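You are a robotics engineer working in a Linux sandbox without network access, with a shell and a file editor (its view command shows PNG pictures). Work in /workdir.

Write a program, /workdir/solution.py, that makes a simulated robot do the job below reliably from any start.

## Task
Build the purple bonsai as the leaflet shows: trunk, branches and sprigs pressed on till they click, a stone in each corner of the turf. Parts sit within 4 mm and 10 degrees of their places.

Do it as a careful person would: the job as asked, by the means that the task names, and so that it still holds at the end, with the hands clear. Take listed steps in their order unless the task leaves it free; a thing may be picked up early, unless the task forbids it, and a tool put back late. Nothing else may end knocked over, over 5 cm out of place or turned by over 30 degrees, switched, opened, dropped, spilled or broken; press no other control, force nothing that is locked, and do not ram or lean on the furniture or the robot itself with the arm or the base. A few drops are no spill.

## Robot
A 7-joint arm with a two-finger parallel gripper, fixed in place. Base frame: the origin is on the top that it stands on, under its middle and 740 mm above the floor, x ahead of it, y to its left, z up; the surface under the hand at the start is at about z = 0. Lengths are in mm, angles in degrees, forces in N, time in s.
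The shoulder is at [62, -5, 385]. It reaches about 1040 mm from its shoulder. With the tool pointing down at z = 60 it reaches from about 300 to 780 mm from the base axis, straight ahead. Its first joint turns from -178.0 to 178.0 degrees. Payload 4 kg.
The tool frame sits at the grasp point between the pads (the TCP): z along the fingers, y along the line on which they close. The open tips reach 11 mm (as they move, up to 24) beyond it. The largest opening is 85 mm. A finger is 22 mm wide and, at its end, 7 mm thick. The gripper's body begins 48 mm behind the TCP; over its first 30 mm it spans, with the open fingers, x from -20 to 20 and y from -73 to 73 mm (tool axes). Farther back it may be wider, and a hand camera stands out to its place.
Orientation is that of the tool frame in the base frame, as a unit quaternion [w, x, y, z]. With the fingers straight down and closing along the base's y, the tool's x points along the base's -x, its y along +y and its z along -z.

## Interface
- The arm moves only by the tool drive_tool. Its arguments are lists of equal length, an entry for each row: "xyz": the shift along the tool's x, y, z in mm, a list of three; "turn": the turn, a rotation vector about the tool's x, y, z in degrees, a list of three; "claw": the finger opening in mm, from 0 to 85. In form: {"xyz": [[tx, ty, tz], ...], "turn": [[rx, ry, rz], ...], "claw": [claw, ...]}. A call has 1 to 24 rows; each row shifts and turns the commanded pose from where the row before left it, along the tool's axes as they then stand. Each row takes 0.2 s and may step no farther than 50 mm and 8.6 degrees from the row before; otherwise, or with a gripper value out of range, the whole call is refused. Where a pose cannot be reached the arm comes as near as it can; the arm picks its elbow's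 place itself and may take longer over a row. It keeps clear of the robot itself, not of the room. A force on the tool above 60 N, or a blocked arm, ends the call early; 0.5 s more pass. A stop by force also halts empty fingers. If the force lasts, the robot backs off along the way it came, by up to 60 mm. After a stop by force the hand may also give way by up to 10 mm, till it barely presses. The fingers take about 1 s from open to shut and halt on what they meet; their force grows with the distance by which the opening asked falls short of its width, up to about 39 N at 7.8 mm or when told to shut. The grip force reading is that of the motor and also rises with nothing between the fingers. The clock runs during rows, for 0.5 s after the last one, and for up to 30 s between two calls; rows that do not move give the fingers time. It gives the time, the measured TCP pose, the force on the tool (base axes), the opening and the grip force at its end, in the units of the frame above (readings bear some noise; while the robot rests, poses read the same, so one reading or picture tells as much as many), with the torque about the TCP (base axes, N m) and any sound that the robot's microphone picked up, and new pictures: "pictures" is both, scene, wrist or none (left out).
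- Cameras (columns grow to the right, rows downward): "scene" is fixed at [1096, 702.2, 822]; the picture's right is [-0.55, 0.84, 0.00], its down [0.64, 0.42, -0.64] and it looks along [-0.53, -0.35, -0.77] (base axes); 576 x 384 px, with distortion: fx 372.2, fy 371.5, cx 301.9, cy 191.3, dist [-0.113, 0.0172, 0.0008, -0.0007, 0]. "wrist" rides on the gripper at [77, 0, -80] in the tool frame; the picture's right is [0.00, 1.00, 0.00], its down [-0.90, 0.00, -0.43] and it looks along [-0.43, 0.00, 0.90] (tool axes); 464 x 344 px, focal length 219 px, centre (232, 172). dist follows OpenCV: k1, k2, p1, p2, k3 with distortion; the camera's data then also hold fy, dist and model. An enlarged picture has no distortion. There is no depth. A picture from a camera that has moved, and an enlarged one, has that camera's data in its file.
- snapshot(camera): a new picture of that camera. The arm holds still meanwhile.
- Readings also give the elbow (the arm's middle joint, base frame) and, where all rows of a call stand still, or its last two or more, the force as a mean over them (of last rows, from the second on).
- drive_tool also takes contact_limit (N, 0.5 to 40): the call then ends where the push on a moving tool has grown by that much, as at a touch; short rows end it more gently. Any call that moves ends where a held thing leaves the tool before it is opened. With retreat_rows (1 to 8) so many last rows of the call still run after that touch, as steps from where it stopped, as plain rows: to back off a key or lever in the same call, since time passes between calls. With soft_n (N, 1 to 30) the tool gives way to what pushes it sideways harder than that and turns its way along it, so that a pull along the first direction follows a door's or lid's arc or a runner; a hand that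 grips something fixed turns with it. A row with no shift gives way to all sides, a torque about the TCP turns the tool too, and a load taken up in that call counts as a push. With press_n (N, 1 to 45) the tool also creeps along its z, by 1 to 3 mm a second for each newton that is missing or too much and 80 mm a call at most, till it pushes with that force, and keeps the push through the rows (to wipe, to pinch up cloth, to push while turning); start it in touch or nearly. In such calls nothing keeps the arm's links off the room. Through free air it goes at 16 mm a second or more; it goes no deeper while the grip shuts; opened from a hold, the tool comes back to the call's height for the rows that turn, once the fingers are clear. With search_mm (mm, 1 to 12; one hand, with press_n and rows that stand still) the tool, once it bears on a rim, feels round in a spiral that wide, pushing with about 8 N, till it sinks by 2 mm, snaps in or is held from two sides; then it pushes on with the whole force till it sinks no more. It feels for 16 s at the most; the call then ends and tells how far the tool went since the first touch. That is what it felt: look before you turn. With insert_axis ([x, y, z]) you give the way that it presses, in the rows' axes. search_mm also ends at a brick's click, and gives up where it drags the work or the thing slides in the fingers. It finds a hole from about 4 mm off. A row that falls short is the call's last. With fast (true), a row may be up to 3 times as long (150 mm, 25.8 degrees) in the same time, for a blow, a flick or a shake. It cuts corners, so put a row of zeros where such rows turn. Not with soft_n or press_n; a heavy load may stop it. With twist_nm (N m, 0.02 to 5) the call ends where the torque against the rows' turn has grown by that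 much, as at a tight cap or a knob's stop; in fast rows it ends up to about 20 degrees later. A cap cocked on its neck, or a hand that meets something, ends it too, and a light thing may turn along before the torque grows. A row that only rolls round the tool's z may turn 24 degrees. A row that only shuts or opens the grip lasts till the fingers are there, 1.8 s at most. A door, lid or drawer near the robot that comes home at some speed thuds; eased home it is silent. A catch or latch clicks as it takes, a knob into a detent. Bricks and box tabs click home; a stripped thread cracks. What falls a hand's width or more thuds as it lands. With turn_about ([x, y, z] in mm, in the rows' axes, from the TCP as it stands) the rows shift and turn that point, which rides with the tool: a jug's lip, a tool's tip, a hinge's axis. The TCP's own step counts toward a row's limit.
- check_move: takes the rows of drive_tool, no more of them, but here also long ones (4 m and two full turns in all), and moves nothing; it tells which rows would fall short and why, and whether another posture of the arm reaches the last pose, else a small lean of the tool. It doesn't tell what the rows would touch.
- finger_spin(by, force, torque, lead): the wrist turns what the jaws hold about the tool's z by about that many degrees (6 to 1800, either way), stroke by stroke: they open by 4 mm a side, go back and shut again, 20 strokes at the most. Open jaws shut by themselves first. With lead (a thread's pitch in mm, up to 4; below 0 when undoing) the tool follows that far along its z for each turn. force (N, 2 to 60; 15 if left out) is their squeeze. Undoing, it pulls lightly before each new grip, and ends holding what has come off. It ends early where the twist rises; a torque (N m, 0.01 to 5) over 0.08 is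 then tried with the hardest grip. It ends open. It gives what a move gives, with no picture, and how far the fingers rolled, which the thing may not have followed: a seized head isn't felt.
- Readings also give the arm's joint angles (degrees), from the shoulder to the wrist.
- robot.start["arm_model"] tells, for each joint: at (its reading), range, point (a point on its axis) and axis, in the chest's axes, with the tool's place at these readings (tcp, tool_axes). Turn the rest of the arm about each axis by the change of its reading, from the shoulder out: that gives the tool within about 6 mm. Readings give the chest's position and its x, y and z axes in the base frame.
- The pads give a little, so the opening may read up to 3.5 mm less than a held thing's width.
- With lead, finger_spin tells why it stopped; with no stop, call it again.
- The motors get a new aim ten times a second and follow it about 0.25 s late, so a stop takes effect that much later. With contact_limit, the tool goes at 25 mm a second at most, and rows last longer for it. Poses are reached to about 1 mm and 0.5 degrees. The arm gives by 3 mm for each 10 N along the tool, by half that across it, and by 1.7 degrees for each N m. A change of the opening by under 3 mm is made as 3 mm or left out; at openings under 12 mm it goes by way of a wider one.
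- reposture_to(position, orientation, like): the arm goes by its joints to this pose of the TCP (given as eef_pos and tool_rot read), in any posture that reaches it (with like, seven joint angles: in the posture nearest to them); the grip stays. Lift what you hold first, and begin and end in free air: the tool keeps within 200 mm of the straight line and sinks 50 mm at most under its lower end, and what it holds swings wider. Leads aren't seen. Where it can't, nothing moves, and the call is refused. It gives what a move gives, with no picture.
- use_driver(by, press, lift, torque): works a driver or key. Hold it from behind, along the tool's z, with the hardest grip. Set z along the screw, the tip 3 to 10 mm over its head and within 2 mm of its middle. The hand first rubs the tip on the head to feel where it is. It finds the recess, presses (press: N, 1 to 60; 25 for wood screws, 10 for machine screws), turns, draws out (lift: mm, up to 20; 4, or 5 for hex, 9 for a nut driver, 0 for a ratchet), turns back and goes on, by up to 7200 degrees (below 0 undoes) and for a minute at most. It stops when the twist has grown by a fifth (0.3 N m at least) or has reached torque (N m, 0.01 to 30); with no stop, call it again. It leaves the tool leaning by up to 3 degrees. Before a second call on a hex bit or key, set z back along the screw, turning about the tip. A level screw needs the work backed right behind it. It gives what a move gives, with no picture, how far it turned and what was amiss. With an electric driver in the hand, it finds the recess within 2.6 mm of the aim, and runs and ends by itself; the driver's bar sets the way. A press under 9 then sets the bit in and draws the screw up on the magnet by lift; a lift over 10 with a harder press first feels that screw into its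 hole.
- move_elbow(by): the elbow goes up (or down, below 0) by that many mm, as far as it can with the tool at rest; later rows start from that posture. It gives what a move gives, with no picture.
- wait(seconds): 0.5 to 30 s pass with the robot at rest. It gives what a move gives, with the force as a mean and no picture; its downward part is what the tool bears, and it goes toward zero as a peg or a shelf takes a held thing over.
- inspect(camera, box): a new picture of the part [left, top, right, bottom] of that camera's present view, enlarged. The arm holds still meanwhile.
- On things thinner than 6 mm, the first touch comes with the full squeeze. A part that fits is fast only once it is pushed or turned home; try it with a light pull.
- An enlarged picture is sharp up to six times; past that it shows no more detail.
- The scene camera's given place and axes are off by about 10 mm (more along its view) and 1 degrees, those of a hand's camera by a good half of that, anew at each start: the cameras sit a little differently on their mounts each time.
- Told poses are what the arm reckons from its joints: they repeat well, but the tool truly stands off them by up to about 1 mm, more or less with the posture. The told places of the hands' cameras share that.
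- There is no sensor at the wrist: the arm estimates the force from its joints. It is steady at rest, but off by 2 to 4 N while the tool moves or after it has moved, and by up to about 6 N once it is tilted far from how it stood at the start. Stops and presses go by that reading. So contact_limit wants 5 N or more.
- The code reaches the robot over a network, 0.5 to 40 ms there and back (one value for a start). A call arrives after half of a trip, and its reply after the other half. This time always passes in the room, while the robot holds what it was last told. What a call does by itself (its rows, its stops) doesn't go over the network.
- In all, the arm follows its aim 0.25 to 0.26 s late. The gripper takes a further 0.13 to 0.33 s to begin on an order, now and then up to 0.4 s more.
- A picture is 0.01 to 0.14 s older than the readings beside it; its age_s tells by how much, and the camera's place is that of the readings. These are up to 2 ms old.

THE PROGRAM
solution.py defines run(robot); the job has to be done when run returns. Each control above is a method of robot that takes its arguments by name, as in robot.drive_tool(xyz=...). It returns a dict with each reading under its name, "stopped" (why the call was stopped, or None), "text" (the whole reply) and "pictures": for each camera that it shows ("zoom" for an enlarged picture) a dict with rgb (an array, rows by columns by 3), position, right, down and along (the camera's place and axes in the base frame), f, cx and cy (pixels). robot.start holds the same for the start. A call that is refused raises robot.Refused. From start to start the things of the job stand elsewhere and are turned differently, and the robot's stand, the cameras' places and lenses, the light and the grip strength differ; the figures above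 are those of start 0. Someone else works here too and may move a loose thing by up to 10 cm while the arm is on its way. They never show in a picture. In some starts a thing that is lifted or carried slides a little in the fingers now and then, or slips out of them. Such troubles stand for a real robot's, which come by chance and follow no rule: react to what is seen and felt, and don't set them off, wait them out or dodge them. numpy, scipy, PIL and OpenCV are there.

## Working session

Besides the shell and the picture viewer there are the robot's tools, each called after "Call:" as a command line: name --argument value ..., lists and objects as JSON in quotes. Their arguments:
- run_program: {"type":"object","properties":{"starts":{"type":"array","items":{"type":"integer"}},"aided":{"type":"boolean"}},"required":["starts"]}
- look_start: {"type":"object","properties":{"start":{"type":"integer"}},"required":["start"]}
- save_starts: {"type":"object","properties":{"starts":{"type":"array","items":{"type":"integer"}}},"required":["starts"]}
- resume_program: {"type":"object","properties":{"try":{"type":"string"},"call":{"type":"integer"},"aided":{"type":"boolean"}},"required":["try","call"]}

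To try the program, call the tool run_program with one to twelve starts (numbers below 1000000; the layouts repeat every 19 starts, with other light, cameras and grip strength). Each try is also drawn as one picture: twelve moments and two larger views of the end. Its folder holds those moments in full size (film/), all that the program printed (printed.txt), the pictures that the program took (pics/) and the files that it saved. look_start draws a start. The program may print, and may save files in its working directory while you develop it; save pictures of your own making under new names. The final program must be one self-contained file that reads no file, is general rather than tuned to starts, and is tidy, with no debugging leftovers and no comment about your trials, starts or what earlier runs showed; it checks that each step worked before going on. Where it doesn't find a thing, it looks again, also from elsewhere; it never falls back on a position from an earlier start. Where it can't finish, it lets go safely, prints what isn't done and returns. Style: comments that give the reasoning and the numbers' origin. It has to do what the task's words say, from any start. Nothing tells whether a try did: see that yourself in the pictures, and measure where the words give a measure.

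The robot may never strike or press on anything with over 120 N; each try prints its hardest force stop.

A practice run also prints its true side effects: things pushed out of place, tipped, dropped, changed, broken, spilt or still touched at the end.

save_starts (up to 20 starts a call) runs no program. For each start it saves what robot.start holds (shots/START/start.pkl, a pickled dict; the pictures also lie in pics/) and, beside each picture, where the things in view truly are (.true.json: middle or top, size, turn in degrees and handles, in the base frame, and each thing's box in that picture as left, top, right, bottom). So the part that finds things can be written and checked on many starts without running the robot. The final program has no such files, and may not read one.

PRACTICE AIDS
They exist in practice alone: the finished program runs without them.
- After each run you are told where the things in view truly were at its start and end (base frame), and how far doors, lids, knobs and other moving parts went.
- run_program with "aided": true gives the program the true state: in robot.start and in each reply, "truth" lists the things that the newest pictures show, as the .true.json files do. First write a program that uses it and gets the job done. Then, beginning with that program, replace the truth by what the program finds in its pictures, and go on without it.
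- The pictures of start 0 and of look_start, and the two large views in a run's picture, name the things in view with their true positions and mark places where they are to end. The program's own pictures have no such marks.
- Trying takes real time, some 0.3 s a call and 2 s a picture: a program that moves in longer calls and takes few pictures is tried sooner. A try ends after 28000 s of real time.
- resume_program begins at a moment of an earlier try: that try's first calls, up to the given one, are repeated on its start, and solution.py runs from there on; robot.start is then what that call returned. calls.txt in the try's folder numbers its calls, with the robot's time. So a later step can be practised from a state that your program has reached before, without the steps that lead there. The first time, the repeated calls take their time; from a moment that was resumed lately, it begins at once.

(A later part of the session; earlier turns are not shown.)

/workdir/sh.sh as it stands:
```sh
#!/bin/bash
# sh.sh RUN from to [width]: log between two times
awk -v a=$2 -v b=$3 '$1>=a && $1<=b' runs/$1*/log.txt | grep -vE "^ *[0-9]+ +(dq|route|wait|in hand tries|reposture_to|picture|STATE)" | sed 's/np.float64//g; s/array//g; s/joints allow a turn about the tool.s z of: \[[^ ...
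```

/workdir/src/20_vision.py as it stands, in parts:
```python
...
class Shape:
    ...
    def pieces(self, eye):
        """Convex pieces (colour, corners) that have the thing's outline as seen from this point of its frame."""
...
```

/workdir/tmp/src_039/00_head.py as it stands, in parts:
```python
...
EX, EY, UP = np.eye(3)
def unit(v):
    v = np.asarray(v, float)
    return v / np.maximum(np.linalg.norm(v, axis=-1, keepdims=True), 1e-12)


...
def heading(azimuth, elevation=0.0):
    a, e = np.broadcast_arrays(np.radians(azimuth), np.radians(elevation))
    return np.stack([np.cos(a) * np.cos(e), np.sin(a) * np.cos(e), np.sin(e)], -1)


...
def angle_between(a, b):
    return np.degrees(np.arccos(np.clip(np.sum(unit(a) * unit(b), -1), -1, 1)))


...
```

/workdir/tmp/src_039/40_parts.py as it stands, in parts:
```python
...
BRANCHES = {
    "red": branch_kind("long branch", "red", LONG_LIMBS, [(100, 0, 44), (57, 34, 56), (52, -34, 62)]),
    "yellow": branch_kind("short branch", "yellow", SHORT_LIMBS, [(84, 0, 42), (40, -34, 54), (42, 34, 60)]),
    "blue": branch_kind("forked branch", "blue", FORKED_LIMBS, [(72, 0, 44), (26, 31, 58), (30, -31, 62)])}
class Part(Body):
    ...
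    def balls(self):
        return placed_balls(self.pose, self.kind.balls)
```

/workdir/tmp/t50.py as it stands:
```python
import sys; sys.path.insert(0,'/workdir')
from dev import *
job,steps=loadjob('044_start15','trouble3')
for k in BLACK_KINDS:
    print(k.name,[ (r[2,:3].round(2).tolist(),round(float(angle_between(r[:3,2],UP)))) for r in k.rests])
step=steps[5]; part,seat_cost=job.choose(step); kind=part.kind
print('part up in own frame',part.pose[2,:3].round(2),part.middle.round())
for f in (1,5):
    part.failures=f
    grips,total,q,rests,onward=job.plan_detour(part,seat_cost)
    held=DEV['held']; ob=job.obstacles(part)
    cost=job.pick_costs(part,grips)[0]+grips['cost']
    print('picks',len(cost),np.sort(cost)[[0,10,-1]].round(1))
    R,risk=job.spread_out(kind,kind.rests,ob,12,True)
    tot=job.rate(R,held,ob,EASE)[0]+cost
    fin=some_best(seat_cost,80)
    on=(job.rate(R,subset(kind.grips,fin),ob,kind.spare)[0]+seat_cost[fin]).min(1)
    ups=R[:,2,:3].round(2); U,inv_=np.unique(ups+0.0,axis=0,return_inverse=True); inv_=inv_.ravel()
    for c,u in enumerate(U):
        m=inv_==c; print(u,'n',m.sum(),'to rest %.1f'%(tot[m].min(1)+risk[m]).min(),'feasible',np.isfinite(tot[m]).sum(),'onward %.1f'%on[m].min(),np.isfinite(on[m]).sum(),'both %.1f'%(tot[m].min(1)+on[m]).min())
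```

```bash
cd /workdir; cat src/80_bench.py; cat dev.py
```

```text
# ---------------------------------------------------------------- the work bench: what is where, and moving over it

BLACK_KINDS = (TRUNK, *BRANCHES.values())
KIT = {SPRIG: 10, STONE: 4, **dict.fromkeys(BLACK_KINDS, 1)}  # how many of each kind the leaflet calls for
LEAFLET = Shape([("white", sheet((-210.4, 210.4), (5, 306)))])
STAND_SCREEN = screen_of([block((-97, 123), (-135, 220), (50, 104)), drum(60, 0, 100, 440, 55, count=8),
                          drum(-55, 175, 100, 600, 35, count=8)])
FAR_REACHES = (20, 15, 10, 6, 4, 3, 2, 1.2, 0.8, 0.6)  # for fits that start from an uncalibrated camera
POT = np.vstack([rounded(117, 72, 14, RIM + 1), rounded(117, 72, 14, 56), rounded(102, 57, 14, 0)])


class Bench:
    def __init__(self, robot):
        self.arm = Arm(robot)
        self.kin = self.arm.kin
        self.planter = self.table = self.leaflet = self.held = None
        self.boards, self.loose = [], []
        self.built = []  # the steps that are done
        self.surveyed, self.counted = False, {}  # how many of each kind the last survey found, loose or built
        self.stock_in_doubt = self.planter_in_doubt = False

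    def tree(self):
        return [Part(step.kind, self.planter.pose @ step.seat) for step in self.built]

    def count(self, kind):
        return sum(thing.kind is kind for thing in self.loose + self.built)

    def obstacles(self, without=None):
        """Till all things are found, the lowest 130 mm over the table count as taken, and the leaflet as larger."""
        doubt = 3 if self.surveyed else 35
        tent = np.vstack([sheet((-212 - doubt, 212 + doubt), (0, 308 + doubt)) - doubt * EY, block((-212, 212), (0, 260), [0])])
        rims = [chain_balls([(*a, 3), (*b, 3)], 8) for a, b in ((tent[0], tent[1]), (tent[1], tent[3]), (tent[3], tent[2]))]
        walls = [[0, -1, 0, TABLE_DEPTH - 45], [-1, 0, 0, TABLE_HALF + 250]]  # the bamboo wall's rails; the side wall
        things = [thing for thing in (self.planter, *self.boards, *self.loose, *self.tree()) if thing is not without]
        blocks = [np.float32([[0, 0, 1, 0 if self.surveyed else -130]]), faces(apply(self.leaflet, tent)), *STAND_BLOCKS,
                  *(np.float32([wall] @ inv(self.table)) for wall in walls),
                  *(faces(apply(thing.pose, thing.kind.core)) for thing in things if thing.kind.core is not None)]
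        balls = np.vstack([STAND_BALLS, placed_balls(self.leaflet, np.vstack(rims))] + [thing.balls for thing in things])
        if without is not None and without.on_peg:  # the peg inside it is in nobody's way
            balls = balls[norm(balls[:, :3] - apply(without.pose, [0, 0, 6])) > 13]
        return Obstacles(blocks, balls)

    def to_edge(self, points):
        """How far points are inside the table's edges."""
        x, y, _ = np.moveaxis(apply(inv(self.table), points), -1, 0)
        return np.minimum(TABLE_HALF - np.abs(x), np.minimum(y, TABLE_DEPTH - y))

    def in_planter(self, points, margin=0):
        return np.all(np.abs(apply(inv(self.planter.pose), points)[..., :2]) - margin < [110, 65], -1)

    def travel(self, postures, tools, costs, obstacles):
        """To the cheapest of these tool poses that there is a way to, in about its posture. Returns its number, or
        None. What is carried keeps off the table's edges if it can, in case it should slip."""
        load = self.held.balls if self.held else None
        for wary in (True, False) if self.held else (False,):
            left = costs.copy()
            for _ in range(min(np.isfinite(costs).sum(), 6)):
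                k = np.argmin(left)
                q, miss = self.kin.refine(tools[k], postures[k])
                ends = np.array([self.arm.tool[:3, 3], tools[k, :3, 3]])

                def allowed(places):
                    near_an_end = self.to_edge(ends) - 25 + 0.15 * norm((places[:, None] - ends)[..., :2])
                    return self.to_edge(places) > np.minimum(120, near_an_end.min(1))

                route = miss < 2 and find_route(self.kin, obstacles, self.arm.joints, q, round(self.arm.opening), load,
                                                allowed if wary else None)
                log("route", route and len(route), "miss %.1f" % miss, q.round(), wary)  # DEV
                if route:
                    with suppress(NoWay):  # the robot keeps clear of itself by rules of its own
                        self.arm.follow(route)
                        return k
                # Postures like this one will hardly do better, and near ones are the easiest to get to.
                left += 1.5 * short_of(np.abs(postures - q) @ JOINT_WEIGHT, 150) + np.abs(postures - self.arm.joints) @ JOINT_WEIGHT / 300
                left[k] = np.inf

    def vantage(self, target, distance, unlike=(), elevations=(88, 70, 55), rolled=False, steep=False):
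        """Shows the hand camera a target, from a side (or with a roll) unlike that of earlier views. The target is
        put 12 degrees above the picture's middle, away from the fingers."""
        obstacles = self.obstacles()
        sides = np.vstack([heading(np.arange(0, 360, 30.0 if e < 85 else 360), e) for e in elevations])
        sight = target + sides[:, None] * np.arange(55, distance, 12)[:, None]
        hidden = short_of(np.minimum(obstacles.ball_gap(sight, 0), obstacles.block_gap(sight)), 20) if self.surveyed else 0 * sides[:, 0]
        axes = frame_zy(-sides, EY)[:, None] @ axis_turns(UP, np.arange(0, 360, 30.0)) @ rot([-12, 0, 0])
        cameras = pose((target + distance * sides)[:, None], axes).reshape(-1, 4, 4)
        tools = cameras @ inv(self.arm.mount)
        cost, q = best_postures(self.kin, obstacles, [tools], self.arm.joints)
        cost += np.repeat(6 * hidden + 3 * steep * norm(sides[:, :2]), axes.shape[1])
        cost += np.where(obstacles.hand_gap(tools, round(self.arm.opening)) > 25, 0, np.inf)
        for view in unlike:
            cost += 5 * short_of(angle_between(cameras[:, :3, 3] - target, view.pose[:3, 3] - target), 42)
            cost += 3 * rolled * short_of(angle_between(cameras[:, :3, 0], view.pose[:3, 0]), 80)
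        if self.travel(q, tools, cost, obstacles) is None:
            if distance > 450:
                raise Trouble("no place to look from")
            self.vantage(target, distance + 90, unlike, elevations, rolled, steep)

    def look_round(self, target, distance, radius, count, elevations=(88, 70, 55), from_above=False):
        views = []
        for _ in range(count):
            self.vantage(target, distance, views, elevations, steep=from_above and not views)
            views.append(self.arm.look(target, radius).behind([self.held] if self.held else []))
        return views

    def find_room(self, view):
        planter = self.planter.pose if self.planter else find_planter([view])
        leaflet = None if planter is None else find_leaflet([view], planter)
        if leaflet is not None:
            self.planter = self.planter or Part(PLANTER, planter, play=(15, 15, 0.5, 0.05, 0.05, 5))
            self.leaflet, self.table = leaflet, find_table([view], leaflet)
        return leaflet is not None

    def table_pixels(self, view):
        """What a view shows of the table and the boards round the planter, as the camera gave it."""
        places, inside = self.places(self.planter.pose[:3, 3], 300)
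        places = places[~inside & (self.screened([view])[0].probe("open", places) > 0.99)]
        return sample(view.raw, view.project(places)[0])

    def calibrate(self):
        """Finds the planter, and with it how the two cameras really sit. Returns the views."""
        arm = self.arm
        arm.glide(shifted(arm.aim, max(420 - arm.aim[2, 3], 20) * UP))  # the leaflet is 270 mm high
        if not self.find_room(arm.scene) and not self.find_room(arm.look(camera="scene")):
            raise Trouble("the planter and the leaflet are not to be seen")
        DEV["tag"] = "cal"  # DEV
        views = []
        for distance in (400, 300, 260, 330, 260, 400):
            middle = apply(self.planter.pose, [0, 0, 60])
            self.vantage(middle, distance, views, rolled=True)
            if not views:
                arm.gains = dict(wrist=colour_gains(self.table_pixels(arm.look())), scene=colour_gains(self.table_pixels(arm.scene)))
                log("gains", arm.gains["wrist"] * 100, arm.gains["scene"] * 100)  # DEV
            views.append(arm.look(middle, 130 if distance < 400 else 220))
            if len(views) in (1, 3) and (found := find_planter(views)) is not None:
                self.planter.pose = found
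        rough = self.planter.pose
        for shift in block((0, -8, 8), (0, -8, 8), [0]):  # a fit may get caught on a wrong edge of the rim
            self.planter.pose = rough
            arm.mount = fit([self.planter], views, 2 * FAR_REACHES, shifted(NOMINAL_MOUNT, shift))
            if self.planter.match > 0.5:
                break
        ends = self.planter.pose @ level_poses([0, 0, 0], 180)
        self.planter.pose = ends[probe_score(ends, DISC_PROBES, views).argmax()]
        arm.mount = fit([self.planter], views, mount=arm.mount)
        log("planter", self.planter.pose[:3, 3], azimuth_of(self.planter.pose[:3, 0]), "match", self.planter.match, probe_score(ends, DISC_PROBES, views), "mount", arm.mount[:3, 3])  # DEV
        if self.planter.match < 0.5:
            raise Trouble("the planter could not be measured")
        return views

    def screened(self, views, pot=True):
        """The views, knowing what stands in the way of the loose parts."""
        screens = [STAND_SCREEN, screen_of([sheet((-215, 215), (0, 312))], self.leaflet)]
        screens += bool(pot) * [screen_of([POT], self.planter.pose)]
        return [view.behind(screens + self.tree()) for view in views]

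    def assembly(self, play, pivot=(0, 0, 0)):
        """The planter and all that is on it, as one body. Stones lie less exactly, so they only hide things. A pin
        can still be made out through the outer leaves of a crown."""
        solids, limbs = [(COLOURS[colour], corners) for colour, corners in PLANTER.shape.solids], []
        for step in self.built:
            shape = sprig_shape(bush=0.75) if step.kind is SPRIG else step.kind.shape
            if step.kind is SPRIG:  # it covers its pin
                solids = [solid for solid in solids if solid[0] != "green" or norm(solid[1].mean(0) - step.seat[:3, 3]) > 15]
            solids += [("hidden" if step.kind is STONE else COLOURS[colour], apply(step.seat, corners))
                       for colour, corners in shape.solids]
            limbs += [placed_balls(step.seat, limb) for limb in shape.limbs]
        return Body(Shape(solids, limbs), self.planter.pose, play, pivot=pivot)

    def follow_planter(self, views):
        """Finds the planter again, where it was or elsewhere."""
        found = find_planter(views)
        starts = [self.planter.pose, *([] if found is None else found @ level_poses([0, 0, 0], 180))]
        bodies = []
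        for start in starts:
            if angle_between(start[:3, 0], self.planter.pose[:3, 0]) < 90:
                bodies.append(self.assembly((8, 8, 0.3, 0.05, 0.05, 4)))
                bodies[-1].pose = start
                fit(bodies[-1:], views, (12, 8, 5, 3, 2, 1.2, 0.8))
        log("follow planter", [(b.pose[:3, 3], b.match) for b in bodies])  # DEV
        best = max(bodies, key=lambda body: body.match)
        if best.match > 0.3:
            self.planter.pose = best.pose

    def watch_planter(self):
        """Someone may have moved the planter, or the hand may have dragged it. The scene camera tells."""
        DEV["tag"] = "watch"  # DEV
        middle, body = apply(self.planter.pose, [0, 0, 100]), self.assembly((4, 4, 0.3, 0.05, 0.05, 2))
        view = self.arm.look(middle, 170, "scene")
        fit([body], [view], (7, 5, 3, 2, 1.2, 0.8))
        log("watch", (body.pose - self.planter.pose)[:3, 3], "%.1f" % gap(body.pose, self.planter.pose)[1], "match %.2f" % body.match, body.seen)  # DEV
        shift, turn = gap(body.pose, self.planter.pose)
        if body.seen > 40 and (body.match < 0.3 or shift > 4 or turn > 2):
            self.follow_planter([self.arm.look(middle, 300, "scene")])
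            self.planter_in_doubt = True
        elif body.seen > 100 and body.match > 0.45 and shift > 1.5:
            self.planter.pose = body.pose
        if self.planter_in_doubt:
            self.follow_planter(self.look_round(apply(self.planter.pose, [0, 0, 100]), 330, 160, 2))
            self.planter_in_doubt = False
            self.tune_scene()

    def tune_scene(self):
        """For when the hand camera has just seen the planter. The tree shows the scene camera's own error better than
        the flat rim did, which leaves it up to 10 mm off at the height of the pins."""
        DEV["tag"] = "tune"  # DEV
        body, view = self.assembly(None), self.arm.look(apply(self.planter.pose, [0, 0, 100]), 170, "scene")
        view.play = SCENE_DOUBT
        for _ in range(2):
            fit([body], [view], (12, 10, 8, 6, 5, 4, 3, 2, 1.2, 0.8))
            view.pose = view.fitted
        log("tune scene", (view.pose - self.arm.scene.pose)[:3, 3], "match %.2f" % body.match, body.seen)  # DEV
        if body.match > 0.45 and body.seen > 100:
            self.arm.scene.pose = view.pose

    def survey(self, views=()):
        """Looks over both halves of the table with both cameras, and finds everything anew. Given the views of the
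        calibration, it refines that: from far off, a roll of the hand camera on its mount shows better."""
        arm, halves, wide, close = self.arm, [], [], []
        for x in (330, -370):
            DEV["tag"] = "near" if x > 0 else "far"  # DEV
            halves.append(self.look_round(apply(self.table, [x, 240, 20]), 420, 400, 3))
            DEV["tag"] = "scene"  # DEV
            close.append(arm.look(apply(self.planter.pose, [0, 0, 60]), 150, "scene"))
            wide.append(arm.look(apply(self.table, [-x, 240, 20]), 300, "scene"))  # the half that the arm is not over
        near, far = halves
        if views:
            before = arm.mount  # DEV
            arm.mount = fit([self.planter], [*views, *near, *far], FAR_REACHES, arm.mount)
            log("mount refit", (arm.mount - before)[:3, 3], rotvec(before[:3, :3].T @ arm.mount[:3, :3]), "match %.2f" % self.planter.match)  # DEV
        for view in close:
            if not arm.scene_is_calibrated and (found := calibrate_scene(view, self.planter.pose)) is not None:
                arm.scene.pose, arm.scene_is_calibrated = found, True
                self.find_room(arm.scene)
        if arm.scene_is_calibrated:
            for half, view in zip((far, near), wide):
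                view.pose = arm.scene.pose
                half.append(view)
        if self.counted:
            self.follow_planter([*near, *far])
        leaflet = Body(LEAFLET, self.leaflet, (10, 10, 0.1, 0.1, 0.1, 2))
        fit([leaflet], [view.behind([screen_of([POT], self.planter.pose)]) for view in [*views, *near, *far]], (15, 10, 6, 4, 3, 2))
        log("leaflet match", leaflet.match, (leaflet.pose - self.leaflet)[:3, 3])  # DEV
        self.leaflet, self.surveyed = leaflet.pose, True
        places = block(np.arange(100, 550, 20), np.arange(100, 450, 20), [0])  # each board is on its own half of the table
        boards = [find_board(kind, self.screened(some), apply(self.table, places * [side, 1, 1]))
                  for kind, some, side in zip(BOARDS, (near, far), (1, -1))]
        self.boards, self.loose = [board for board in boards if board], []
        self.take_stock([*views, *near, *far], apply(self.table, [0, 300, 0]), 800, KIT)
        missing = [kind for kind in (SPRIG, *BLACK_KINDS) if self.count(kind) < KIT[kind]]
        if missing and any(step.kind is TRUNK for step in self.built):
            self.search_tree([kind for kind in missing if kind is not SPRIG])
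        self.stock_in_doubt, self.counted = False, {kind: min(self.count(kind), KIT[kind]) for kind in KIT}

    def search_tree(self, branches):
        """A sprig or one of these branches that has dropped may be caught between the twigs."""
        DEV["tag"] = "tree"  # DEV
        views = self.look_round(apply(self.planter.pose, [0, 0, 170]), 330, 170, 3, (55, 42, 30))
        places = apply(self.planter.pose, block(np.arange(-150, 130, 7), np.arange(-80, 140, 7), np.arange(TURF + 33, 260, 33)))
        views = [view.behind(self.loose) for view in self.screened(views, pot=False)]
        self.loose += [part for part in find_sprigs(views, places)
                       if not any(norm(part.middle - other.middle) < 25 for other in self.tree())]
        black = [part for level in (TURF + 45, TURF + 90) if branches
                 for part in find_black_parts(branches, views, level, lambda points: self.in_planter(points, 60))]
        self.loose += share_out([part for part in black if part.match > 0.45 and not any(overlap(part, other) for other in self.tree())])
        log("tree", [(p.kind.name[:5], *p.middle.round().astype(int).tolist()) for p in self.loose if p.middle[2] > 100])  # DEV

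    def places(self, middle, radius):
        """A fine grid of points on the table, the boards and the turf, and which of them are in the planter."""
        places = around(middle * [1, 1, 0], radius, 7)
        on_leaflet, in_planter = apply(inv(self.leaflet), places), np.abs(apply(inv(self.planter.pose), places))
        inside = np.all(in_planter < [100, 55, 9], 1)
        free = inside | np.any(in_planter > [112, 67, 9], 1)
        free &= (self.to_edge(places) > -12) & (norm(places - middle * [1, 1, 0]) < radius)
        free &= (np.abs(on_leaflet[:, 0]) > 212) | (on_leaflet[:, 1] < -5)
        for board in self.boards:
            places[np.all(np.abs(apply(inv(board.pose), places)) <= board.kind.core[-1], 1), 2] = BOARD_TOP
        places[inside, 2] = TURF
        return places[free], inside[free]

    def is_phantom(self, part):
        """The rim's corners and the steel peg look like stones, but no stone's middle gets within 10 mm of them."""
        place = apply(inv(self.planter.pose), part.middle)[:2]
        clear = np.all(np.abs(place) < [95, 51]) and norm(place - TRUNK_SEAT[:2, 3]) > 17
        return part.kind is STONE and self.in_planter(part.middle) and not clear

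    def take_stock(self, views, middle, radius, kinds):
        """Finds the loose parts of these kinds round a point. They replace those that were thought to be there."""
        places, inside = self.places(middle, radius)
        outer, inner = self.screened(views), self.screened(views, pot=False)
        found, turf_too = [], bool(self.counted and inside.any())  # it is bare at first
        for kind, finder in ((SPRIG, find_sprigs), (STONE, find_stones)):
            if kind in kinds:
                found += finder(outer, places[~inside]) + (finder(inner, places[inside]) if turf_too else [])
        elsewhere = self.built + [part for part in self.loose if norm((part.middle - middle)[:2]) > radius + 60]
        black = []
        for some, level in [(outer, 0), (inner, TURF)][:1 + turf_too]:
            settled = elsewhere + [part for part in share_out(black) if part.match > 0.5]
            wanted = [kind for kind in BLACK_KINDS if kind in kinds and all(part.kind is not kind for part in settled)]
            black += find_black_parts(wanted, some, level, lambda p: (self.to_edge(p) > 0) & (norm((p - middle)[:, :2]) < radius + 60)
                                      & (self.in_planter(p, 40) | (level == 0))) if wanted else []
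        found, black = ([part for part in parts if not any(overlap(part, other) for other in self.tree())] for parts in (found, black))
        found = [part for part in found if not self.is_phantom(part)] + share_out(black)

        def outdated(old):
            in_sight = sum(view.probe("open", ring(old.middle, 12, 6)).min() > 0.5 for view in outer) >= 2
            return (any(new.kind is old.kind and (old.kind in BLACK_KINDS or new.is_at(old)) for new in found)
                    or old.kind in kinds and in_sight and norm((old.middle - middle)[:2]) < radius - 25)

        self.loose = [old for old in self.loose if not outdated(old)] + found
        for part in found:
            part.views = inner if part.middle[2] > TURF else outer
        log("stock", [(p.kind.name[:5], *p.middle.round().astype(int).tolist(), round(float(angle_between(p.pose[:3, 2], UP)))) for p in found], len(self.loose))  # DEV
        return found


# offline helpers
import sys,os,glob,pickle,json,time
src=''.join(open(f).read() for f in sorted(glob.glob(os.environ.get('SRC','/workdir/src')+'/*.py')))
exec(compile(src,'src','exec'),globals())
from mont import mont
np.set_printoptions(precision=2,suppress=True,linewidth=170)
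def logview(p,mount=None,bias=0):
    if p['cam']=='scene': return View(p,Body(Shape([]),np.eye(4)))
    tool=shifted(told_camera(p)@inv(NOMINAL_MOUNT),-np.asarray(bias))
    return View(p,hand_body(p['grip']),tool,NOMINAL_MOUNT if mount is None else mount)
def draw(view,bodies,k=1,gamma=0.7,fitted=True):
    keep=view.pose,view.tool
    if fitted and hasattr(view,'fitted'):
        if not view.fixed: view.tool=view.fitted@inv(view.pose)@view.tool
        view.pose=view.fitted
    im=(255*(np.minimum(view.rgb[...,::-1],255)/255)**gamma).astype(np.uint8)
    im=cv2.resize(im,None,fx=k,fy=k,interpolation=cv2.INTER_CUBIC)
    o=outline(view,bodies,3)
    if o is not None:
        for u in view.project(o['point'])[0]:
            u=(u+.5)*k-.5; im[int(round(u[1])),int(round(u[0]))]=(255,255,0)
            if k>1: im[int(round(u[1])),int(round(u[0]))-1]=(255,255,0)
    view.pose,view.tool=keep
    return im
def six(M,N=None): 
    N=NOMINAL_MOUNT if N is None else N
    return np.r_[M[:3,3]-N[:3,3],rotvec(M[:3,:3]@N[:3,:3].T)]
def baviews(R,tags):
    ba=pickle.load(open('/workdir/tmp/ba.pkl','rb'))[R]
    L=[p for p in pickle.load(open(f'/workdir/runs/{R}/log.pkl','rb')) if p['cam']=='wrist']
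    V=[]
    for p,C in zip(L,ba['cams']):
        if p['tag'] in tags: V.append(View(p,hand_body(p['grip']),C@inv(ba['mount']),ba['mount']))
    return V
def shapefit(make,theta,sigma,sets,reaches,extra=None,hand=hand_body,view_play=ARM_PLAY,verbose=True):
    """sets: list of (body,views[,others]); joint GN over theta, body poses, view jitter + dilation"""
    theta=np.array(theta,float); t0=theta.copy(); nt=len(theta); sigma=np.broadcast_to(sigma,theta.shape)
    allv=[v for s in sets for v in s[1]]; cam0={id(v):(v.pose,v.tool) for v in allv}; jit={id(v):np.zeros(7) for v in allv}
    for reach in reaches:
        shape=make(theta); alts=[make(theta+0.05*np.eye(nt)[k]) for k in range(nt)]
        N=nt+6*len(sets)+7*len(allv); H=np.zeros((N,N)); g=np.zeros(N)
        H[range(nt),range(nt)]=sigma**-2.; g[:nt]=(t0-theta)/sigma**2
        if extra:
            e0=extra(theta); E=np.array([(extra(theta+0.05*np.eye(nt)[k])-e0)/0.05 for k in range(nt)]).T; H[:nt,:nt]+=E.T@E; g[:nt]-=E.T@e0
        c=nt+6*len(sets); errs=[]
        for si,s in enumerate(sets):
            b=s[0]; b.shape=shape; sl=slice(nt+6*si,nt+6*si+6); H[sl,sl]+=np.diag(b.play**-2.)
            for v in s[1]:
                pl=np.r_[view_play,0.4]; H[c:c+7,c:c+7]+=np.diag(pl**-2.); g[c:c+7]-=jit[id(v)]/pl**2
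                o=measure_outline(v,[b]+(list(s[2]) if len(s)>2 else []),reach)
                if o is not None:
                    o={k:x[o['body']==0] for k,x in o.items()}; T=b.placed(v); eye=apply(inv(T),v.pose[:3,3]); n=len(o['offset'])
                    def pts(sh):
                        P=[p[1] for p in sh.pieces(eye)]; st=np.cumsum([0]+[len(p) for p in P])[o['piece']]; P=np.vstack(P)
                        return P[st+o['corners'][:,0]]*(1-o['share'][:,None])+P[st+o['corners'][:,1]]*o['share'][:,None]
                    if n:
                        p0=pts(shape); pull=o['pull']@T[:3,:3]; J=np.zeros((n,N))
                        for k in range(nt): J[:,k]=np.sum((pts(alts[k])-p0)*pull,1)/0.05
                        J[:,sl]=twist_rows(o,slice(None),T[:3,3],v.tool[:3,:3] if b.held else np.eye(3))
                        if not b.held: J[:,c:c+6]=-twist_rows(o,slice(None),v.pose[:3,3])
                        J[:,c+6]=1; e=o['offset']-jit[id(v)][6]; wd=np.maximum(.3*reach*o['scale'],.5); w=o['clear']/(1+(e/wd)**2)**2/np.maximum(wd,1)**2
                        H+=J.T@(J*w[:,None]); g+=J.T@(w*e); errs+=list((e/o['scale'])[o['clear']>.5])
                c+=7
        d=np.linalg.solve(H,g); theta+=d[:nt]; c=nt+6*len(sets)
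        for si,s in enumerate(sets):
            s[0].pose=nudged(s[0].pose,d[nt+6*si:nt+6*si+6])
            for v in s[1]:
                jit[id(v)]+=d[c:c+7]; c+=7; C,Tl=cam0[id(v)]; v.pose=nudged(C,jit[id(v)])
                if Tl is not None: v.tool=v.pose@inv(C)@Tl
    if verbose: print('median err mm',np.median(np.abs(errs)),len(errs),'dil',np.mean([j[6] for j in jit.values()]),'jit',np.std([j[:6] for j in jit.values()],0))
    for s in sets: s[0].shape=make(theta)
    return theta,np.sqrt(np.diag(np.linalg.inv(H)))[:nt]
def rect(v,T,xr,yr,res,grid=10,gamma=1):
    X,Y=np.meshgrid(np.arange(*xr,res),np.arange(yr[1],yr[0],-res)); P=np.stack([X,Y,0*X],-1)@T[:3,:3].T+T[:3,3]
    im=(255*(sample(v.rgb,v.project(P)[0],0)[...,::-1]/255)**gamma).astype(np.uint8).copy()
    if grid:
        for x in np.arange(np.ceil(xr[0]/grid)*grid,xr[1],grid): u=int((x-xr[0])/res); im[::2,u]=(255,255,0); cv2.putText(im,'%d'%x,(u,10),0,.33,(0,0,255))
        for y in np.arange(np.floor(yr[1]/grid)*grid,yr[0],-grid): u=int((yr[1]-y)/res); im[u,::2]=(255,255,0); cv2.putText(im,'%d'%y,(0,u),0,.33,(0,0,255))
    return im
def tri(views,pix):
    A=np.zeros((3,3)); b=np.zeros(3)
    for v,u in zip(views,pix):
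        r=v.rays(np.array(u,float)); P=np.eye(3)-np.outer(r,r); A+=P; b+=P@v.pose[:3,3]
    X=np.linalg.solve(A,b); return X,[round(float(norm(v.project(X)[0]-u)),1) for v,u in zip(views,pix)]
def lines(im,view,pts,col=(0,255,255),closed=True,k=1):
    uv,z=view.project(np.array(pts,float))
    if (z>5).all(): cv2.polylines(im,[np.round(((uv+.5)*k-.5)*16).astype(np.int32)],closed,col,1,cv2.LINE_AA,4)

class FakeRobot:
    def __init__(s,start): s.start=start
def start_arm(n): return Arm(FakeRobot(pickle.load(open(f'/workdir/shots/{n}/start.pkl','rb'))))
KIN=start_arm(0).kin
def truth(n):
    T={}
    for f in glob.glob(f'/workdir/shots/*/pics/*.true.json'):
        if int(f.split('/')[3])%19==n%19:
            for t in json.load(open(f))['things']: T[(t['name'],tuple(t['centre']))]=t
    return list(T.values())
def runviews(R,mount=None,only=None):
    R=glob.glob(f'/workdir/runs/{R}*')[0] if not R.startswith('/') else R
    M=pickle.load(open(R+'/views.pkl','rb')); F=sorted([f for f in glob.glob(R+'/pics/*.png') if int(os.path.basename(f).split('_')[0])>0],key=lambda f:int(os.path.basename(f).split('_')[0])); V=[]
    for k,(m,f) in enumerate(zip(M,F)):
        if only is not None and k+1 not in only: V.append(None); continue
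        p=dict(m,rgb=cv2.imread(f)[...,::-1])
        if m['tool'] is None: v=View(p,robot_body(KIN,m['q'],m['opening']),m['arm_tool']); v.pose=m['pose']
        else: v=View(p,hand_body(m['opening']),m['tool'],inv(m['tool'])@m['pose'] if mount is None else mount)
        v.tag=m['tag']; v.number=k+1; v.meta=m; V.append(v)
    return V
SURV={0:'010_start0',3:'010_start3',6:'010_start6',9:'009_start9',10:'010_start10',12:'010_start12',16:'010_start16',18:'010_start18'}
def survey(n,R=None):
    R='/workdir/runs/'+(R or SURV[n]); B=pickle.load(open(R+'/bench.pkl','rb'))
    return B,runviews(R,B['mount'])
GAINS=pickle.load(open('/workdir/tmp/gains.pkl','rb')) if os.path.exists('/workdir/tmp/gains.pkl') and not os.environ.get('RAW') else {}
def resumed(R):
    """views of a (possibly resumed) run: the last len(views) pictures"""
    R=glob.glob(f'/workdir/runs/{R}*')[0]; M=pickle.load(open(R+'/views.pkl','rb'))
    F=sorted([f for f in glob.glob(R+'/pics/*.png') if int(os.path.basename(f).split('_')[0])>0],key=lambda f:int(os.path.basename(f).split('_')[0]))
    class L(dict):
        def __missing__(s,k):
            m=M[k-1]
            for f in F[max(k-1+len(F)-len(M)-3,0):]:
                rgb=cv2.imread(f)[...,::-1]
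                if int(rgb.sum())==m['sum']: break
            else: raise KeyError(k)
            if 'gains' not in m and R in GAINS: m['gains']=GAINS[R][m['tool'] is None]
            p=dict(m,rgb=rgb)
            if m['tool'] is None: v=View(p,robot_body(KIN,m['q'],m['opening']),m['arm_tool']); v.pose=m['pose']
            else: v=View(p,hand_body(m['opening']),m['tool'],inv(m['tool'])@m['pose'])
            v.tag=m['tag']; v.number=k; v.meta=m; v.file=f; s[k]=v; return v
    V=L(); V.tags=[m['tag'] for m in M]; return V
exec(open('/workdir/exp/state.py').read(),globals())
def loadjob(R,name):
    R=glob.glob(f'/workdir/runs/{R}*')[0]; S=pickle.load(open(f'{R}/{name}.pkl','rb')); steps=leaflet_steps()
    return load(FakeRobot(S.get('reading',S['start'])),f'{R}/{name}.pkl',steps),steps
def show(im,k=2):
    m=(im==(255,255,0)).all(-1); im[cv2.dilate(m.astype(np.uint8),np.ones((k,k)))>0]=(255,255,0); return im
```

```bash
cd /workdir; time python tmp/t50.py; ./sh.sh 044_start12 0 0 | head -1; grep -n "TROUBLE\|FORCED" runs/044_start12/log.txt | head -50
```

```text
trunk [([-0.6, -0.75, 0.27], 74), ([0.54, -0.78, 0.31], 72), ([-0.14, 0.99, 0.01], 89)]
long branch [([0.58, -0.11, -0.8], 143), ([-0.22, 0.76, 0.61], 52), ([-0.25, -0.68, 0.69], 47)]
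short branch [([0.66, 0.05, -0.75], 138), ([-0.26, -0.74, 0.62], 52), ([-0.25, 0.72, 0.65], 50)]
forked branch [([-0.28, -0.8, 0.54], 58), ([-0.3, 0.78, 0.55], 57), ([0.79, 0.01, -0.61], 128), ([0.7, -0.71, -0.01], 91)]
part up in own frame [ 0.58 -0.11 -0.8 ] [582. 113.  26.]
picks 89 [0.7 3.2 7.9]
[-0.25 -0.68  0.69] n 69 to rest inf feasible 0 onward 4.8 67 both inf
[-0.22  0.76  0.61] n 65 to rest inf feasible 0 onward 4.9 57 both inf
[-0.11  0.    0.99] n 93 to rest inf feasible 0 onward 1.7 52 both inf
[ 0.58 -0.11 -0.8 ] n 74 to rest 1.1 feasible 3156 onward inf 0 both inf
picks 82 [0.7 3.3 7.9]
[-0.25 -0.68  0.69] n 69 to rest inf feasible 0 onward 4.8 67 both inf
[-0.22  0.76  0.61] n 65 to rest inf feasible 0 onward 4.9 57 both inf
[-0.11  0.    0.99] n 93 to rest inf feasible 0 onward 1.7 52 both inf
[ 0.58 -0.11 -0.8 ] n 74 to rest 1.1 feasible 3214 onward inf 0 both inf
   0 PLAN {'stone 1': (np.str_('lineup'), False), 'long branch': (np.str_('approach'), False), 'forked branch': (np.str_('approach'), False), 'sprig 1 on the long branch': (np.str_('lineup')
175: 132 FORCED DROP stone 1 False
472: 292 TROUBLE the stone 4 is not in its place
942: 613 TROUBLE the arm was stopped on its way (the held thing left the tool; the commanded pose is now the measured one)
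999: 643 TROUBLE the long branch has been moved
1122: 723 FORCED DROP long branch False
1181: 753 TROUBLE the long branch is not in its place
1401: 915 TROUBLE the long branch does not come to lie in a useful way
1616:1070 TROUBLE the long branch does not come to lie in a useful way
1835:1238 TROUBLE the long branch does not come to lie in a useful way
2123:1434 TROUBLE the arm was stopped on its way (the held thing left the tool; the commanded pose is now the measured one)
2269:1537 FORCED DROP forked branch False
2310:1559 TROUBLE the forked branch is not in its place
2350:1586 TROUBLE the fingers did not get round the forked branch
2418:1633 TROUBLE the forked branch is not where it was
3101:2137 FORCED DROP sprig 2 on the short branch False
3195:2202 FORCED DROP sprig 3 on the short branch False
3218:2216 TROUBLE the sprig 3 on the short branch is not in its place
3269:2243 TROUBLE the sprig is not where it was
3422:2352 TROUBLE the arm did not arrive
3620:2527 TROUBLE the arm did not arrive
3795:2687 TROUBLE the arm did not arrive
3975:2818 TROUBLE the arm did not arrive
4436:3156 TROUBLE the long branch does not come to lie in a useful way
4655:3325 TROUBLE the long branch does not come to lie in a useful way
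4870:3491 TROUBLE the long branch does not come to lie in a useful way
5089:3665 TROUBLE the long branch does not come to lie in a useful way
5308:3831 TROUBLE the long branch does not come to lie in a useful way
5525:4003 TROUBLE the long branch does not come to lie in a useful way
5589:4058 TROUBLE the arm did not arrive
5767:4197 TROUBLE the arm did not arrive
5947:4321 TROUBLE the arm did not arrive
6122:4478 TROUBLE the arm was stopped on its way (the held thing left the tool; the commanded pose is now the measured one)
6210:4532 TROUBLE the arm did not arrive
6460:4726 TROUBLE the arm did not arrive
6913:5056 TROUBLE the long branch does not come to lie in a useful way
real	0m18.995s
user	0m20.212s
sys	0m0.316s
```

```bash
cd /workdir; cat > tmp/t51.py <<'E'
import sys; sys.path.insert(0,'/workdir')
from dev import *
for kind in BRANCHES.values():
    corners = np.vstack([c for _, c in kind.shape.pieces(np.array([1e4, 0, 0]))]); corners=corners[ConvexHull(corners).vertices]
    centre = np.average(kind.balls[:, :3], 0, kind.balls[:, 3] ** 2)
    h=lambda u: ((centre-corners)@np.atleast_2d(u).T).max(0)
    rng=np.random.default_rng(0)
    def roll(u):
        for i in range(400):
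            c=unit(u+0.02*rng.normal(size=(40,3))); k=h(c).argmin()
            if h(c)[k]<h(u)[0]: u=c[k]
        return u
    print(kind.name,centre.round(),[(r[2,:3].round(2),h(r[2,:3]).round()) for r in kind.rests])
    for az in (-130,-110,-90,-70,70,90,110,130):
        row=[]
        for el in (-45,-30,-15,0,15,30):
            u=heading(az,el); e=roll(u); row.append('%2.0f>%2.0f(%3.0f)'%(h(u)[0],h(e)[0],angle_between(e,UP)))
        print(az,*row)
E
python tmp/t51.py; cat src/50_plan.py | sed -n 120,218p
```

```text
long branch [30. -0. 28.] [(array([ 0.58, -0.11, -0.8 ]), array([22.])), (array([-0.22,  0.76,  0.61]), array([18.])), (array([-0.25, -0.68,  0.69]), array([19.]))]
-130 61>22(143) 60>19( 47) 55>19( 47) 51>19( 47) 47>19( 47) 41>19( 47)
-110 59>22(143) 58>24( 90) 53>19( 47) 47>19( 47) 39>19( 47) 29>19( 47)
-90 54>22(143) 52>24( 90) 46>24( 90) 40>19( 47) 32>19( 47) 23>19( 47)
-70 46>22(143) 42>24( 90) 35>24( 90) 29>24( 90) 27>25( 80) 32>19( 47)
70 51>22(143) 46>25( 90) 38>25( 90) 30>18( 52) 27>18( 52) 31>18( 52)
90 58>25( 90) 54>25( 90) 47>18( 52) 39>18( 52) 30>18( 52) 22>18( 52)
110 62>25( 90) 59>18( 52) 52>18( 52) 45>18( 52) 35>18( 52) 25>18( 52)
130 62>22(143) 59>18( 52) 53>18( 52) 50>18( 52) 45>18( 52) 39>18( 52)
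short branch [23. -0. 26.] [(array([ 0.66,  0.05, -0.75]), array([22.])), (array([-0.26, -0.74,  0.62]), array([18.])), (array([-0.25,  0.72,  0.65]), array([19.]))]
-130 61>18( 52) 58>18( 52) 51>18( 52) 45>18( 52) 40>18( 52) 35>18( 52)
-110 61>24( 90) 58>18( 52) 52>18( 52) 44>18( 52) 35>18( 52) 25>18( 52)
-90 58>24( 90) 54>24( 90) 47>18( 52) 40>18( 52) 31>18( 52) 22>18( 52)
-70 52>22(138) 47>24( 90) 39>24( 90) 31>24( 80) 25>18( 52) 29>18( 52)
70 48>22(138) 44>24( 90) 38>24( 91) 32>24( 90) 24>19( 50) 29>19( 50)
90 54>24( 90) 51>24( 90) 45>24( 90) 40>19( 50) 32>19( 50) 23>19( 50)
110 56>24( 90) 54>19( 50) 49>19( 50) 43>19( 50) 35>19( 50) 26>19( 50)
130 55>22(138) 53>19( 50) 48>19( 50) 45>19( 50) 40>19( 50) 35>19( 50)
forked branch [17. -1. 27.] [(array([-0.28, -0.8 ,  0.54]), array([19.])), (array([-0.3 ,  0.78,  0.55]), array([18.])), (array([ 0.79,  0.01, -0.61]), array([21.])), (array([ 0.7 , -0.71, -0.01]), array([23.]))]
-130 53>19( 58) 49>19( 58) 45>19( 58) 41>19( 58) 36>19( 58) 32>19( 58)
-110 55>19( 58) 52>19( 58) 45>19( 58) 39>19( 58) 30>19( 58) 20>19( 58)
-90 54>23( 91) 51>23( 91) 44>19( 58) 37>19( 58) 29>19( 58) 23>19( 58)
-70 51>21(128) 47>23( 91) 39>23( 91) 33>23( 91) 24>19( 58) 28>19( 58)
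70 52>21(128) 46>21( 90) 38>21( 90) 30>21( 90) 22>18( 57) 27>18( 57)
90 56>21( 90) 52>21( 90) 44>21( 90) 37>18( 57) 28>18( 57) 22>18( 57)
110 58>18( 57) 54>18( 57) 46>18( 57) 40>18( 57) 31>18( 57) 20>18( 57)
130 57>18( 57) 53>18( 57) 45>18( 57) 40>18( 57) 36>18( 57) 30>18( 57)
                rows = rows[over_table]
                astray = 0.04 * norm((moved[over_table] - tools[rows])[:, :3, 3])  # the farther from the part, the less is known
                clear[rows] = np.minimum(clear[rows], obstacles.hand_gap(moved[over_table], opening, 8) - astray)
    cost, q = np.full(len(tools), np.inf), np.zeros((len(tools), 7))
    rows = clear > least
    if rows.any():
        at = tools[rows]
        cost[rows], q[rows] = best_postures(kin, obstacles, [at, way_back(at, upward), shifted(at, LIFT * way)], near)
    return cost + 4 * short_of(clear, 7) ** 2, q


def loose_grips(kin, obstacles, part, count=1500):
    """Random pinches on a part's holds, among those that the arm can reach and that keep the hand off the table.
    Near the end of its reach few will do, and only fingers that point away from the shoulder."""
    way = part.middle - kin.shoulder
    far = np.clip((norm(way) - 800) / 200, 0, 1)
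    random, kind, many = np.random.default_rng(part.failures), part.kind, int((20 + 50 * far) * count)
    holds = kind.holds[random.integers(len(kind.holds), size=many)]
    widths = 2 * holds[:, 3]
    fingers = heading(azimuth_of(way) + random.uniform(-1, 1, many) * (180 - 135 * far),
                      -np.degrees(np.arcsin(random.uniform(0.15, 1, many))))
    axes = frame_zy(fingers, np.cross(UP, fingers) + 1e-6) @ axis_turns(UP, random.normal(0, 25, many) + random.choice((0, 180), many))
    upright = fingers[:, 2] < -0.9
    axes[upright] = axes[upright] @ axis_turns(UP, random.uniform(0, 360, upright.sum()))
    depth = random.uniform(3.5, 10, many)  # of the pad past the hold's middle
    offsets = np.column_stack([random.uniform(-5, 5, many), 0 * depth, depth - tip_depth(widths)])
    tools = pose(apply(part.pose, holds[:, :3]), axes) @ pose(offsets)
    rows = np.nonzero((kin.slack(kin.postures(tools, (0, -40, 40))) > 3).any(1))[0][:4 * count]
    for width in np.unique(widths):
        some = rows[widths[rows] == width]
        rows = np.setdiff1d(rows, some[obstacles.block_gap(apply(tools[some], hand_corners(width + kind.spare))) < 1])
    rows = rows[:count]
    weight_arm = norm(holds[rows, :3] - kind.middle) / 60  # far from its middle a part hangs askew
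    return kind.pinches(inv(part.pose) @ tools[rows], widths[rows], 1.5 + weight_arm + short_of(depth[rows], 7))


def waypoints(kin, start, goal):
    """Clouds of postures that may lead round what is in the way: raised ones near the direct way, then farther
    from it, and last with the upper arm upright, where the hand is over everything and can turn at will."""
    random = np.random.default_rng(0)
    for count, scatter in ((50, 10), (200, 30)):
        share = np.r_[np.zeros(count // 4), np.ones(count // 4), random.random(count // 2)]
        cloud = start + share[:, None] * (goal - start)
        cloud += random.normal(0, scatter, cloud.shape) * (0.15 + 4 * share * (1 - share))[:, None]
        tools = kin.forward(cloud) @ pose(np.outer(random.uniform(0, 80, len(cloud)), -UP))
        raised = kin.refine(shifted(tools, np.outer(random.uniform(0, 10 * scatter + 130, len(cloud)), UP)), cloud, 4)[0]
        # With a straight wrist, only the shoulder lifts the hand calmly.
        cloud[:, 1] -= np.sign(cloud[:, 1]) * random.uniform(0, scatter + 15, len(cloud))
        yield np.vstack([raised, cloud[::2]])
    cloud = start + block((0, 0.5, 1), (0, 0.5, 1), [0])[:, [0, 2, 2, 2, 1, 1, 1]] * (goal - start)
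    cloud[:, 1:4] = 0, 0, 80
    yield np.vstack([cloud, raised[:count // 2:5]])


def find_route(kin, obstacles, start, goal, opening, load=None, allowed=None):
    """Postures to go through, joint by joint, or None. Tries the shortest ways through a cloud of postures
    and checks only those. `allowed` says where the tool may be."""

    def gaps(q):
        tools = kin.forward(q)
        found = np.minimum(obstacles.hand_gap(tools, opening, 25), obstacles.arm_gap(kin, q))
        found = found if load is None else np.minimum(found, obstacles.load_gap(tools, load))
        return (found if allowed is None else np.where(allowed(tools[:, :3, 3]), found, -1)), tools[:, :3, 3]

    end_gaps, ends = gaps(np.array([start, goal]))

    def free(q):
        """20 mm to spare, except near an end that is itself closer than that to something."""
        found, places = gaps(q)
        return found > np.minimum(20, (end_gaps - 1.5 + 0.12 * norm(places[:, None] - ends)).min(1))

    def way_is_free(a, b):
        steps = int(np.abs(b - a) @ JOINT_WEIGHT / 1.8) + 3
        return free(np.linspace(a, b, steps)).all()

    if way_is_free(start, goal):
        return [goal]
    for cloud in waypoints(kin, start, goal):
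        nodes = np.vstack([start, goal, cloud[free(cloud) & (kin.slack(cloud) > 4)]])
        length = norm((nodes[:, None] - nodes) * JOINT_WEIGHT) + 12
        length[0, 1] = length[1, 0] = 0  # no link
        known = set()
        for _ in range(max(2 * len(cloud), 150)):
            before = dijkstra(length, indices=1, return_predecessors=True)[1]
            if before[0] < 0:
                break
            route = [0]
            while route[-1] != 1:
                route.append(before[route[-1]])
            for a, b in zip(route, route[1:]):
                if (a, b) not in known and not way_is_free(nodes[a], nodes[b]):
                    length[a, b] = length[b, a] = 0
                    break
                known.add((a, b))
            else:
                return list(nodes[route[1:]])
    return None
```

```bash
cd /workdir; ls runs/044_start12 | head -30; ls runs/039_start101; grep -h "TROUBLE" runs/0[34]*/log.txt | grep -i "stone" | sed 's/^ *[0-9]* //' | sort | uniq -c; cat src/39_limbs.py | tail -22
```

```text
bench.pkl
calls.txt
done0.pkl
done1.pkl
done10.pkl
done11.pkl
done15.pkl
done16.pkl
done17.pkl
done2.pkl
done3.pkl
done4.pkl
done5.pkl
done6.pkl
done7.pkl
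done8.pkl
done9.pkl
film
film.png
held0.pkl
held1.pkl
held10.pkl
held11.pkl
held12.pkl
held13.pkl
held2.pkl
held3.pkl
held4.pkl
held5.pkl
held6.pkl
calls.txt
film
film.png
pics
printed.txt
solution.py
      2 TROUBLE no way to carry the stone there
      1 TROUBLE the fingers did not get round the stone
      5 TROUBLE the stone 1 is not in its place
      4 TROUBLE the stone 2 is not in its place
      1 TROUBLE the stone 3 is not in its place
      3 TROUBLE the stone 4 is not in its place
      1 TROUBLE the stone has been moved
      2 TROUBLE the stone has slipped out of the fingers
     11 TROUBLE the stone is out of reach
     (40.2, -33, 48.7, 2.6)],
    [(32.5, 3.5, 32.4, 3.1), (33.1, 9.7, 35.9, 4.2), (36.2, 15.3, 39.2, 4.7), (38.5, 22.2, 43.3, 3.9),
     (40.6, 29.3, 47.8, 3.1), (42.8, 35.8, 53, 3.4)]]
FORKED_LIMBS = [
    [(-3.4, 3.7, 21.2, 6), (2.4, 0.8, 26.4, 6.4), (8.9, -0.6, 30.4, 6.6), (17.7, -1.7, 32.6, 6.4),
     (26.4, -1.3, 32.2, 5.9), (34.7, -2.1, 31.1, 5.9), (43.9, -2.3, 29.8, 5.4), (53.3, -2, 28.2, 4.9),
     (61.6, -0.7, 26.4, 4.4), (68.3, 1.2, 28.3, 4), (73, -1.5, 35.1, 3.5)],
    [(25.1, -10.5, 35.9, 4.2), (25.3, -15.8, 39, 4.8), (26.9, -22.9, 44.8, 4.1), (29.4, -29.4, 50, 3.6),
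     (32, -34.3, 56.2, 3.3)],
    [(19.6, -3.3, 33.8, 5.2), (21.4, 4.8, 34.9, 4.3), (23.2, 12.6, 35.9, 3.7), (24.1, 19.7, 39.6, 3.5),
     (25.5, 25.3, 45.7, 3.7), (27.7, 30.5, 52.9, 3.9)]]
# The stone's corners in tenths of a mm, fitted to its outlines from all sides. Its pointed end is at -x.
STONE_CORNERS = 0.1 * np.array([
    (61,-102,6), (-60,-99,11), (108,-68,12), (-107,67,14), (-103,-63,22), (148,86,51), (107,-117,52), (-145,82,55),
    (144,-82,55), (170,43,55), (-55,-130,56), (103,110,57), (-100,104,61), (-100,-103,61), (-162,0,67),
    (-176,-17,100), (-163,-50,100), (-140,79,100), (118,121,100), (153,92,100), (156,-95,100), (174,56,100),
    (177,-57,100), (182,-18,100), (-169,0,138), (0,131,140), (-165,-41,142), (168,-42,144), (-106,-114,146),
    (56,135,146), (-56,-135,147), (147,85,147), (107,118,148), (107,-117,148), (150,-88,150), (-57,90,176),
    (108,68,188), (-135,-24,190), (0,111,191), (61,101,192), (-110,-70,193), (110,-70,193), (-62,-103,196),
    (62,-103,196), (-73,0,214), (52,41,218), (53,-42,222), (-53,-42,223)])
```

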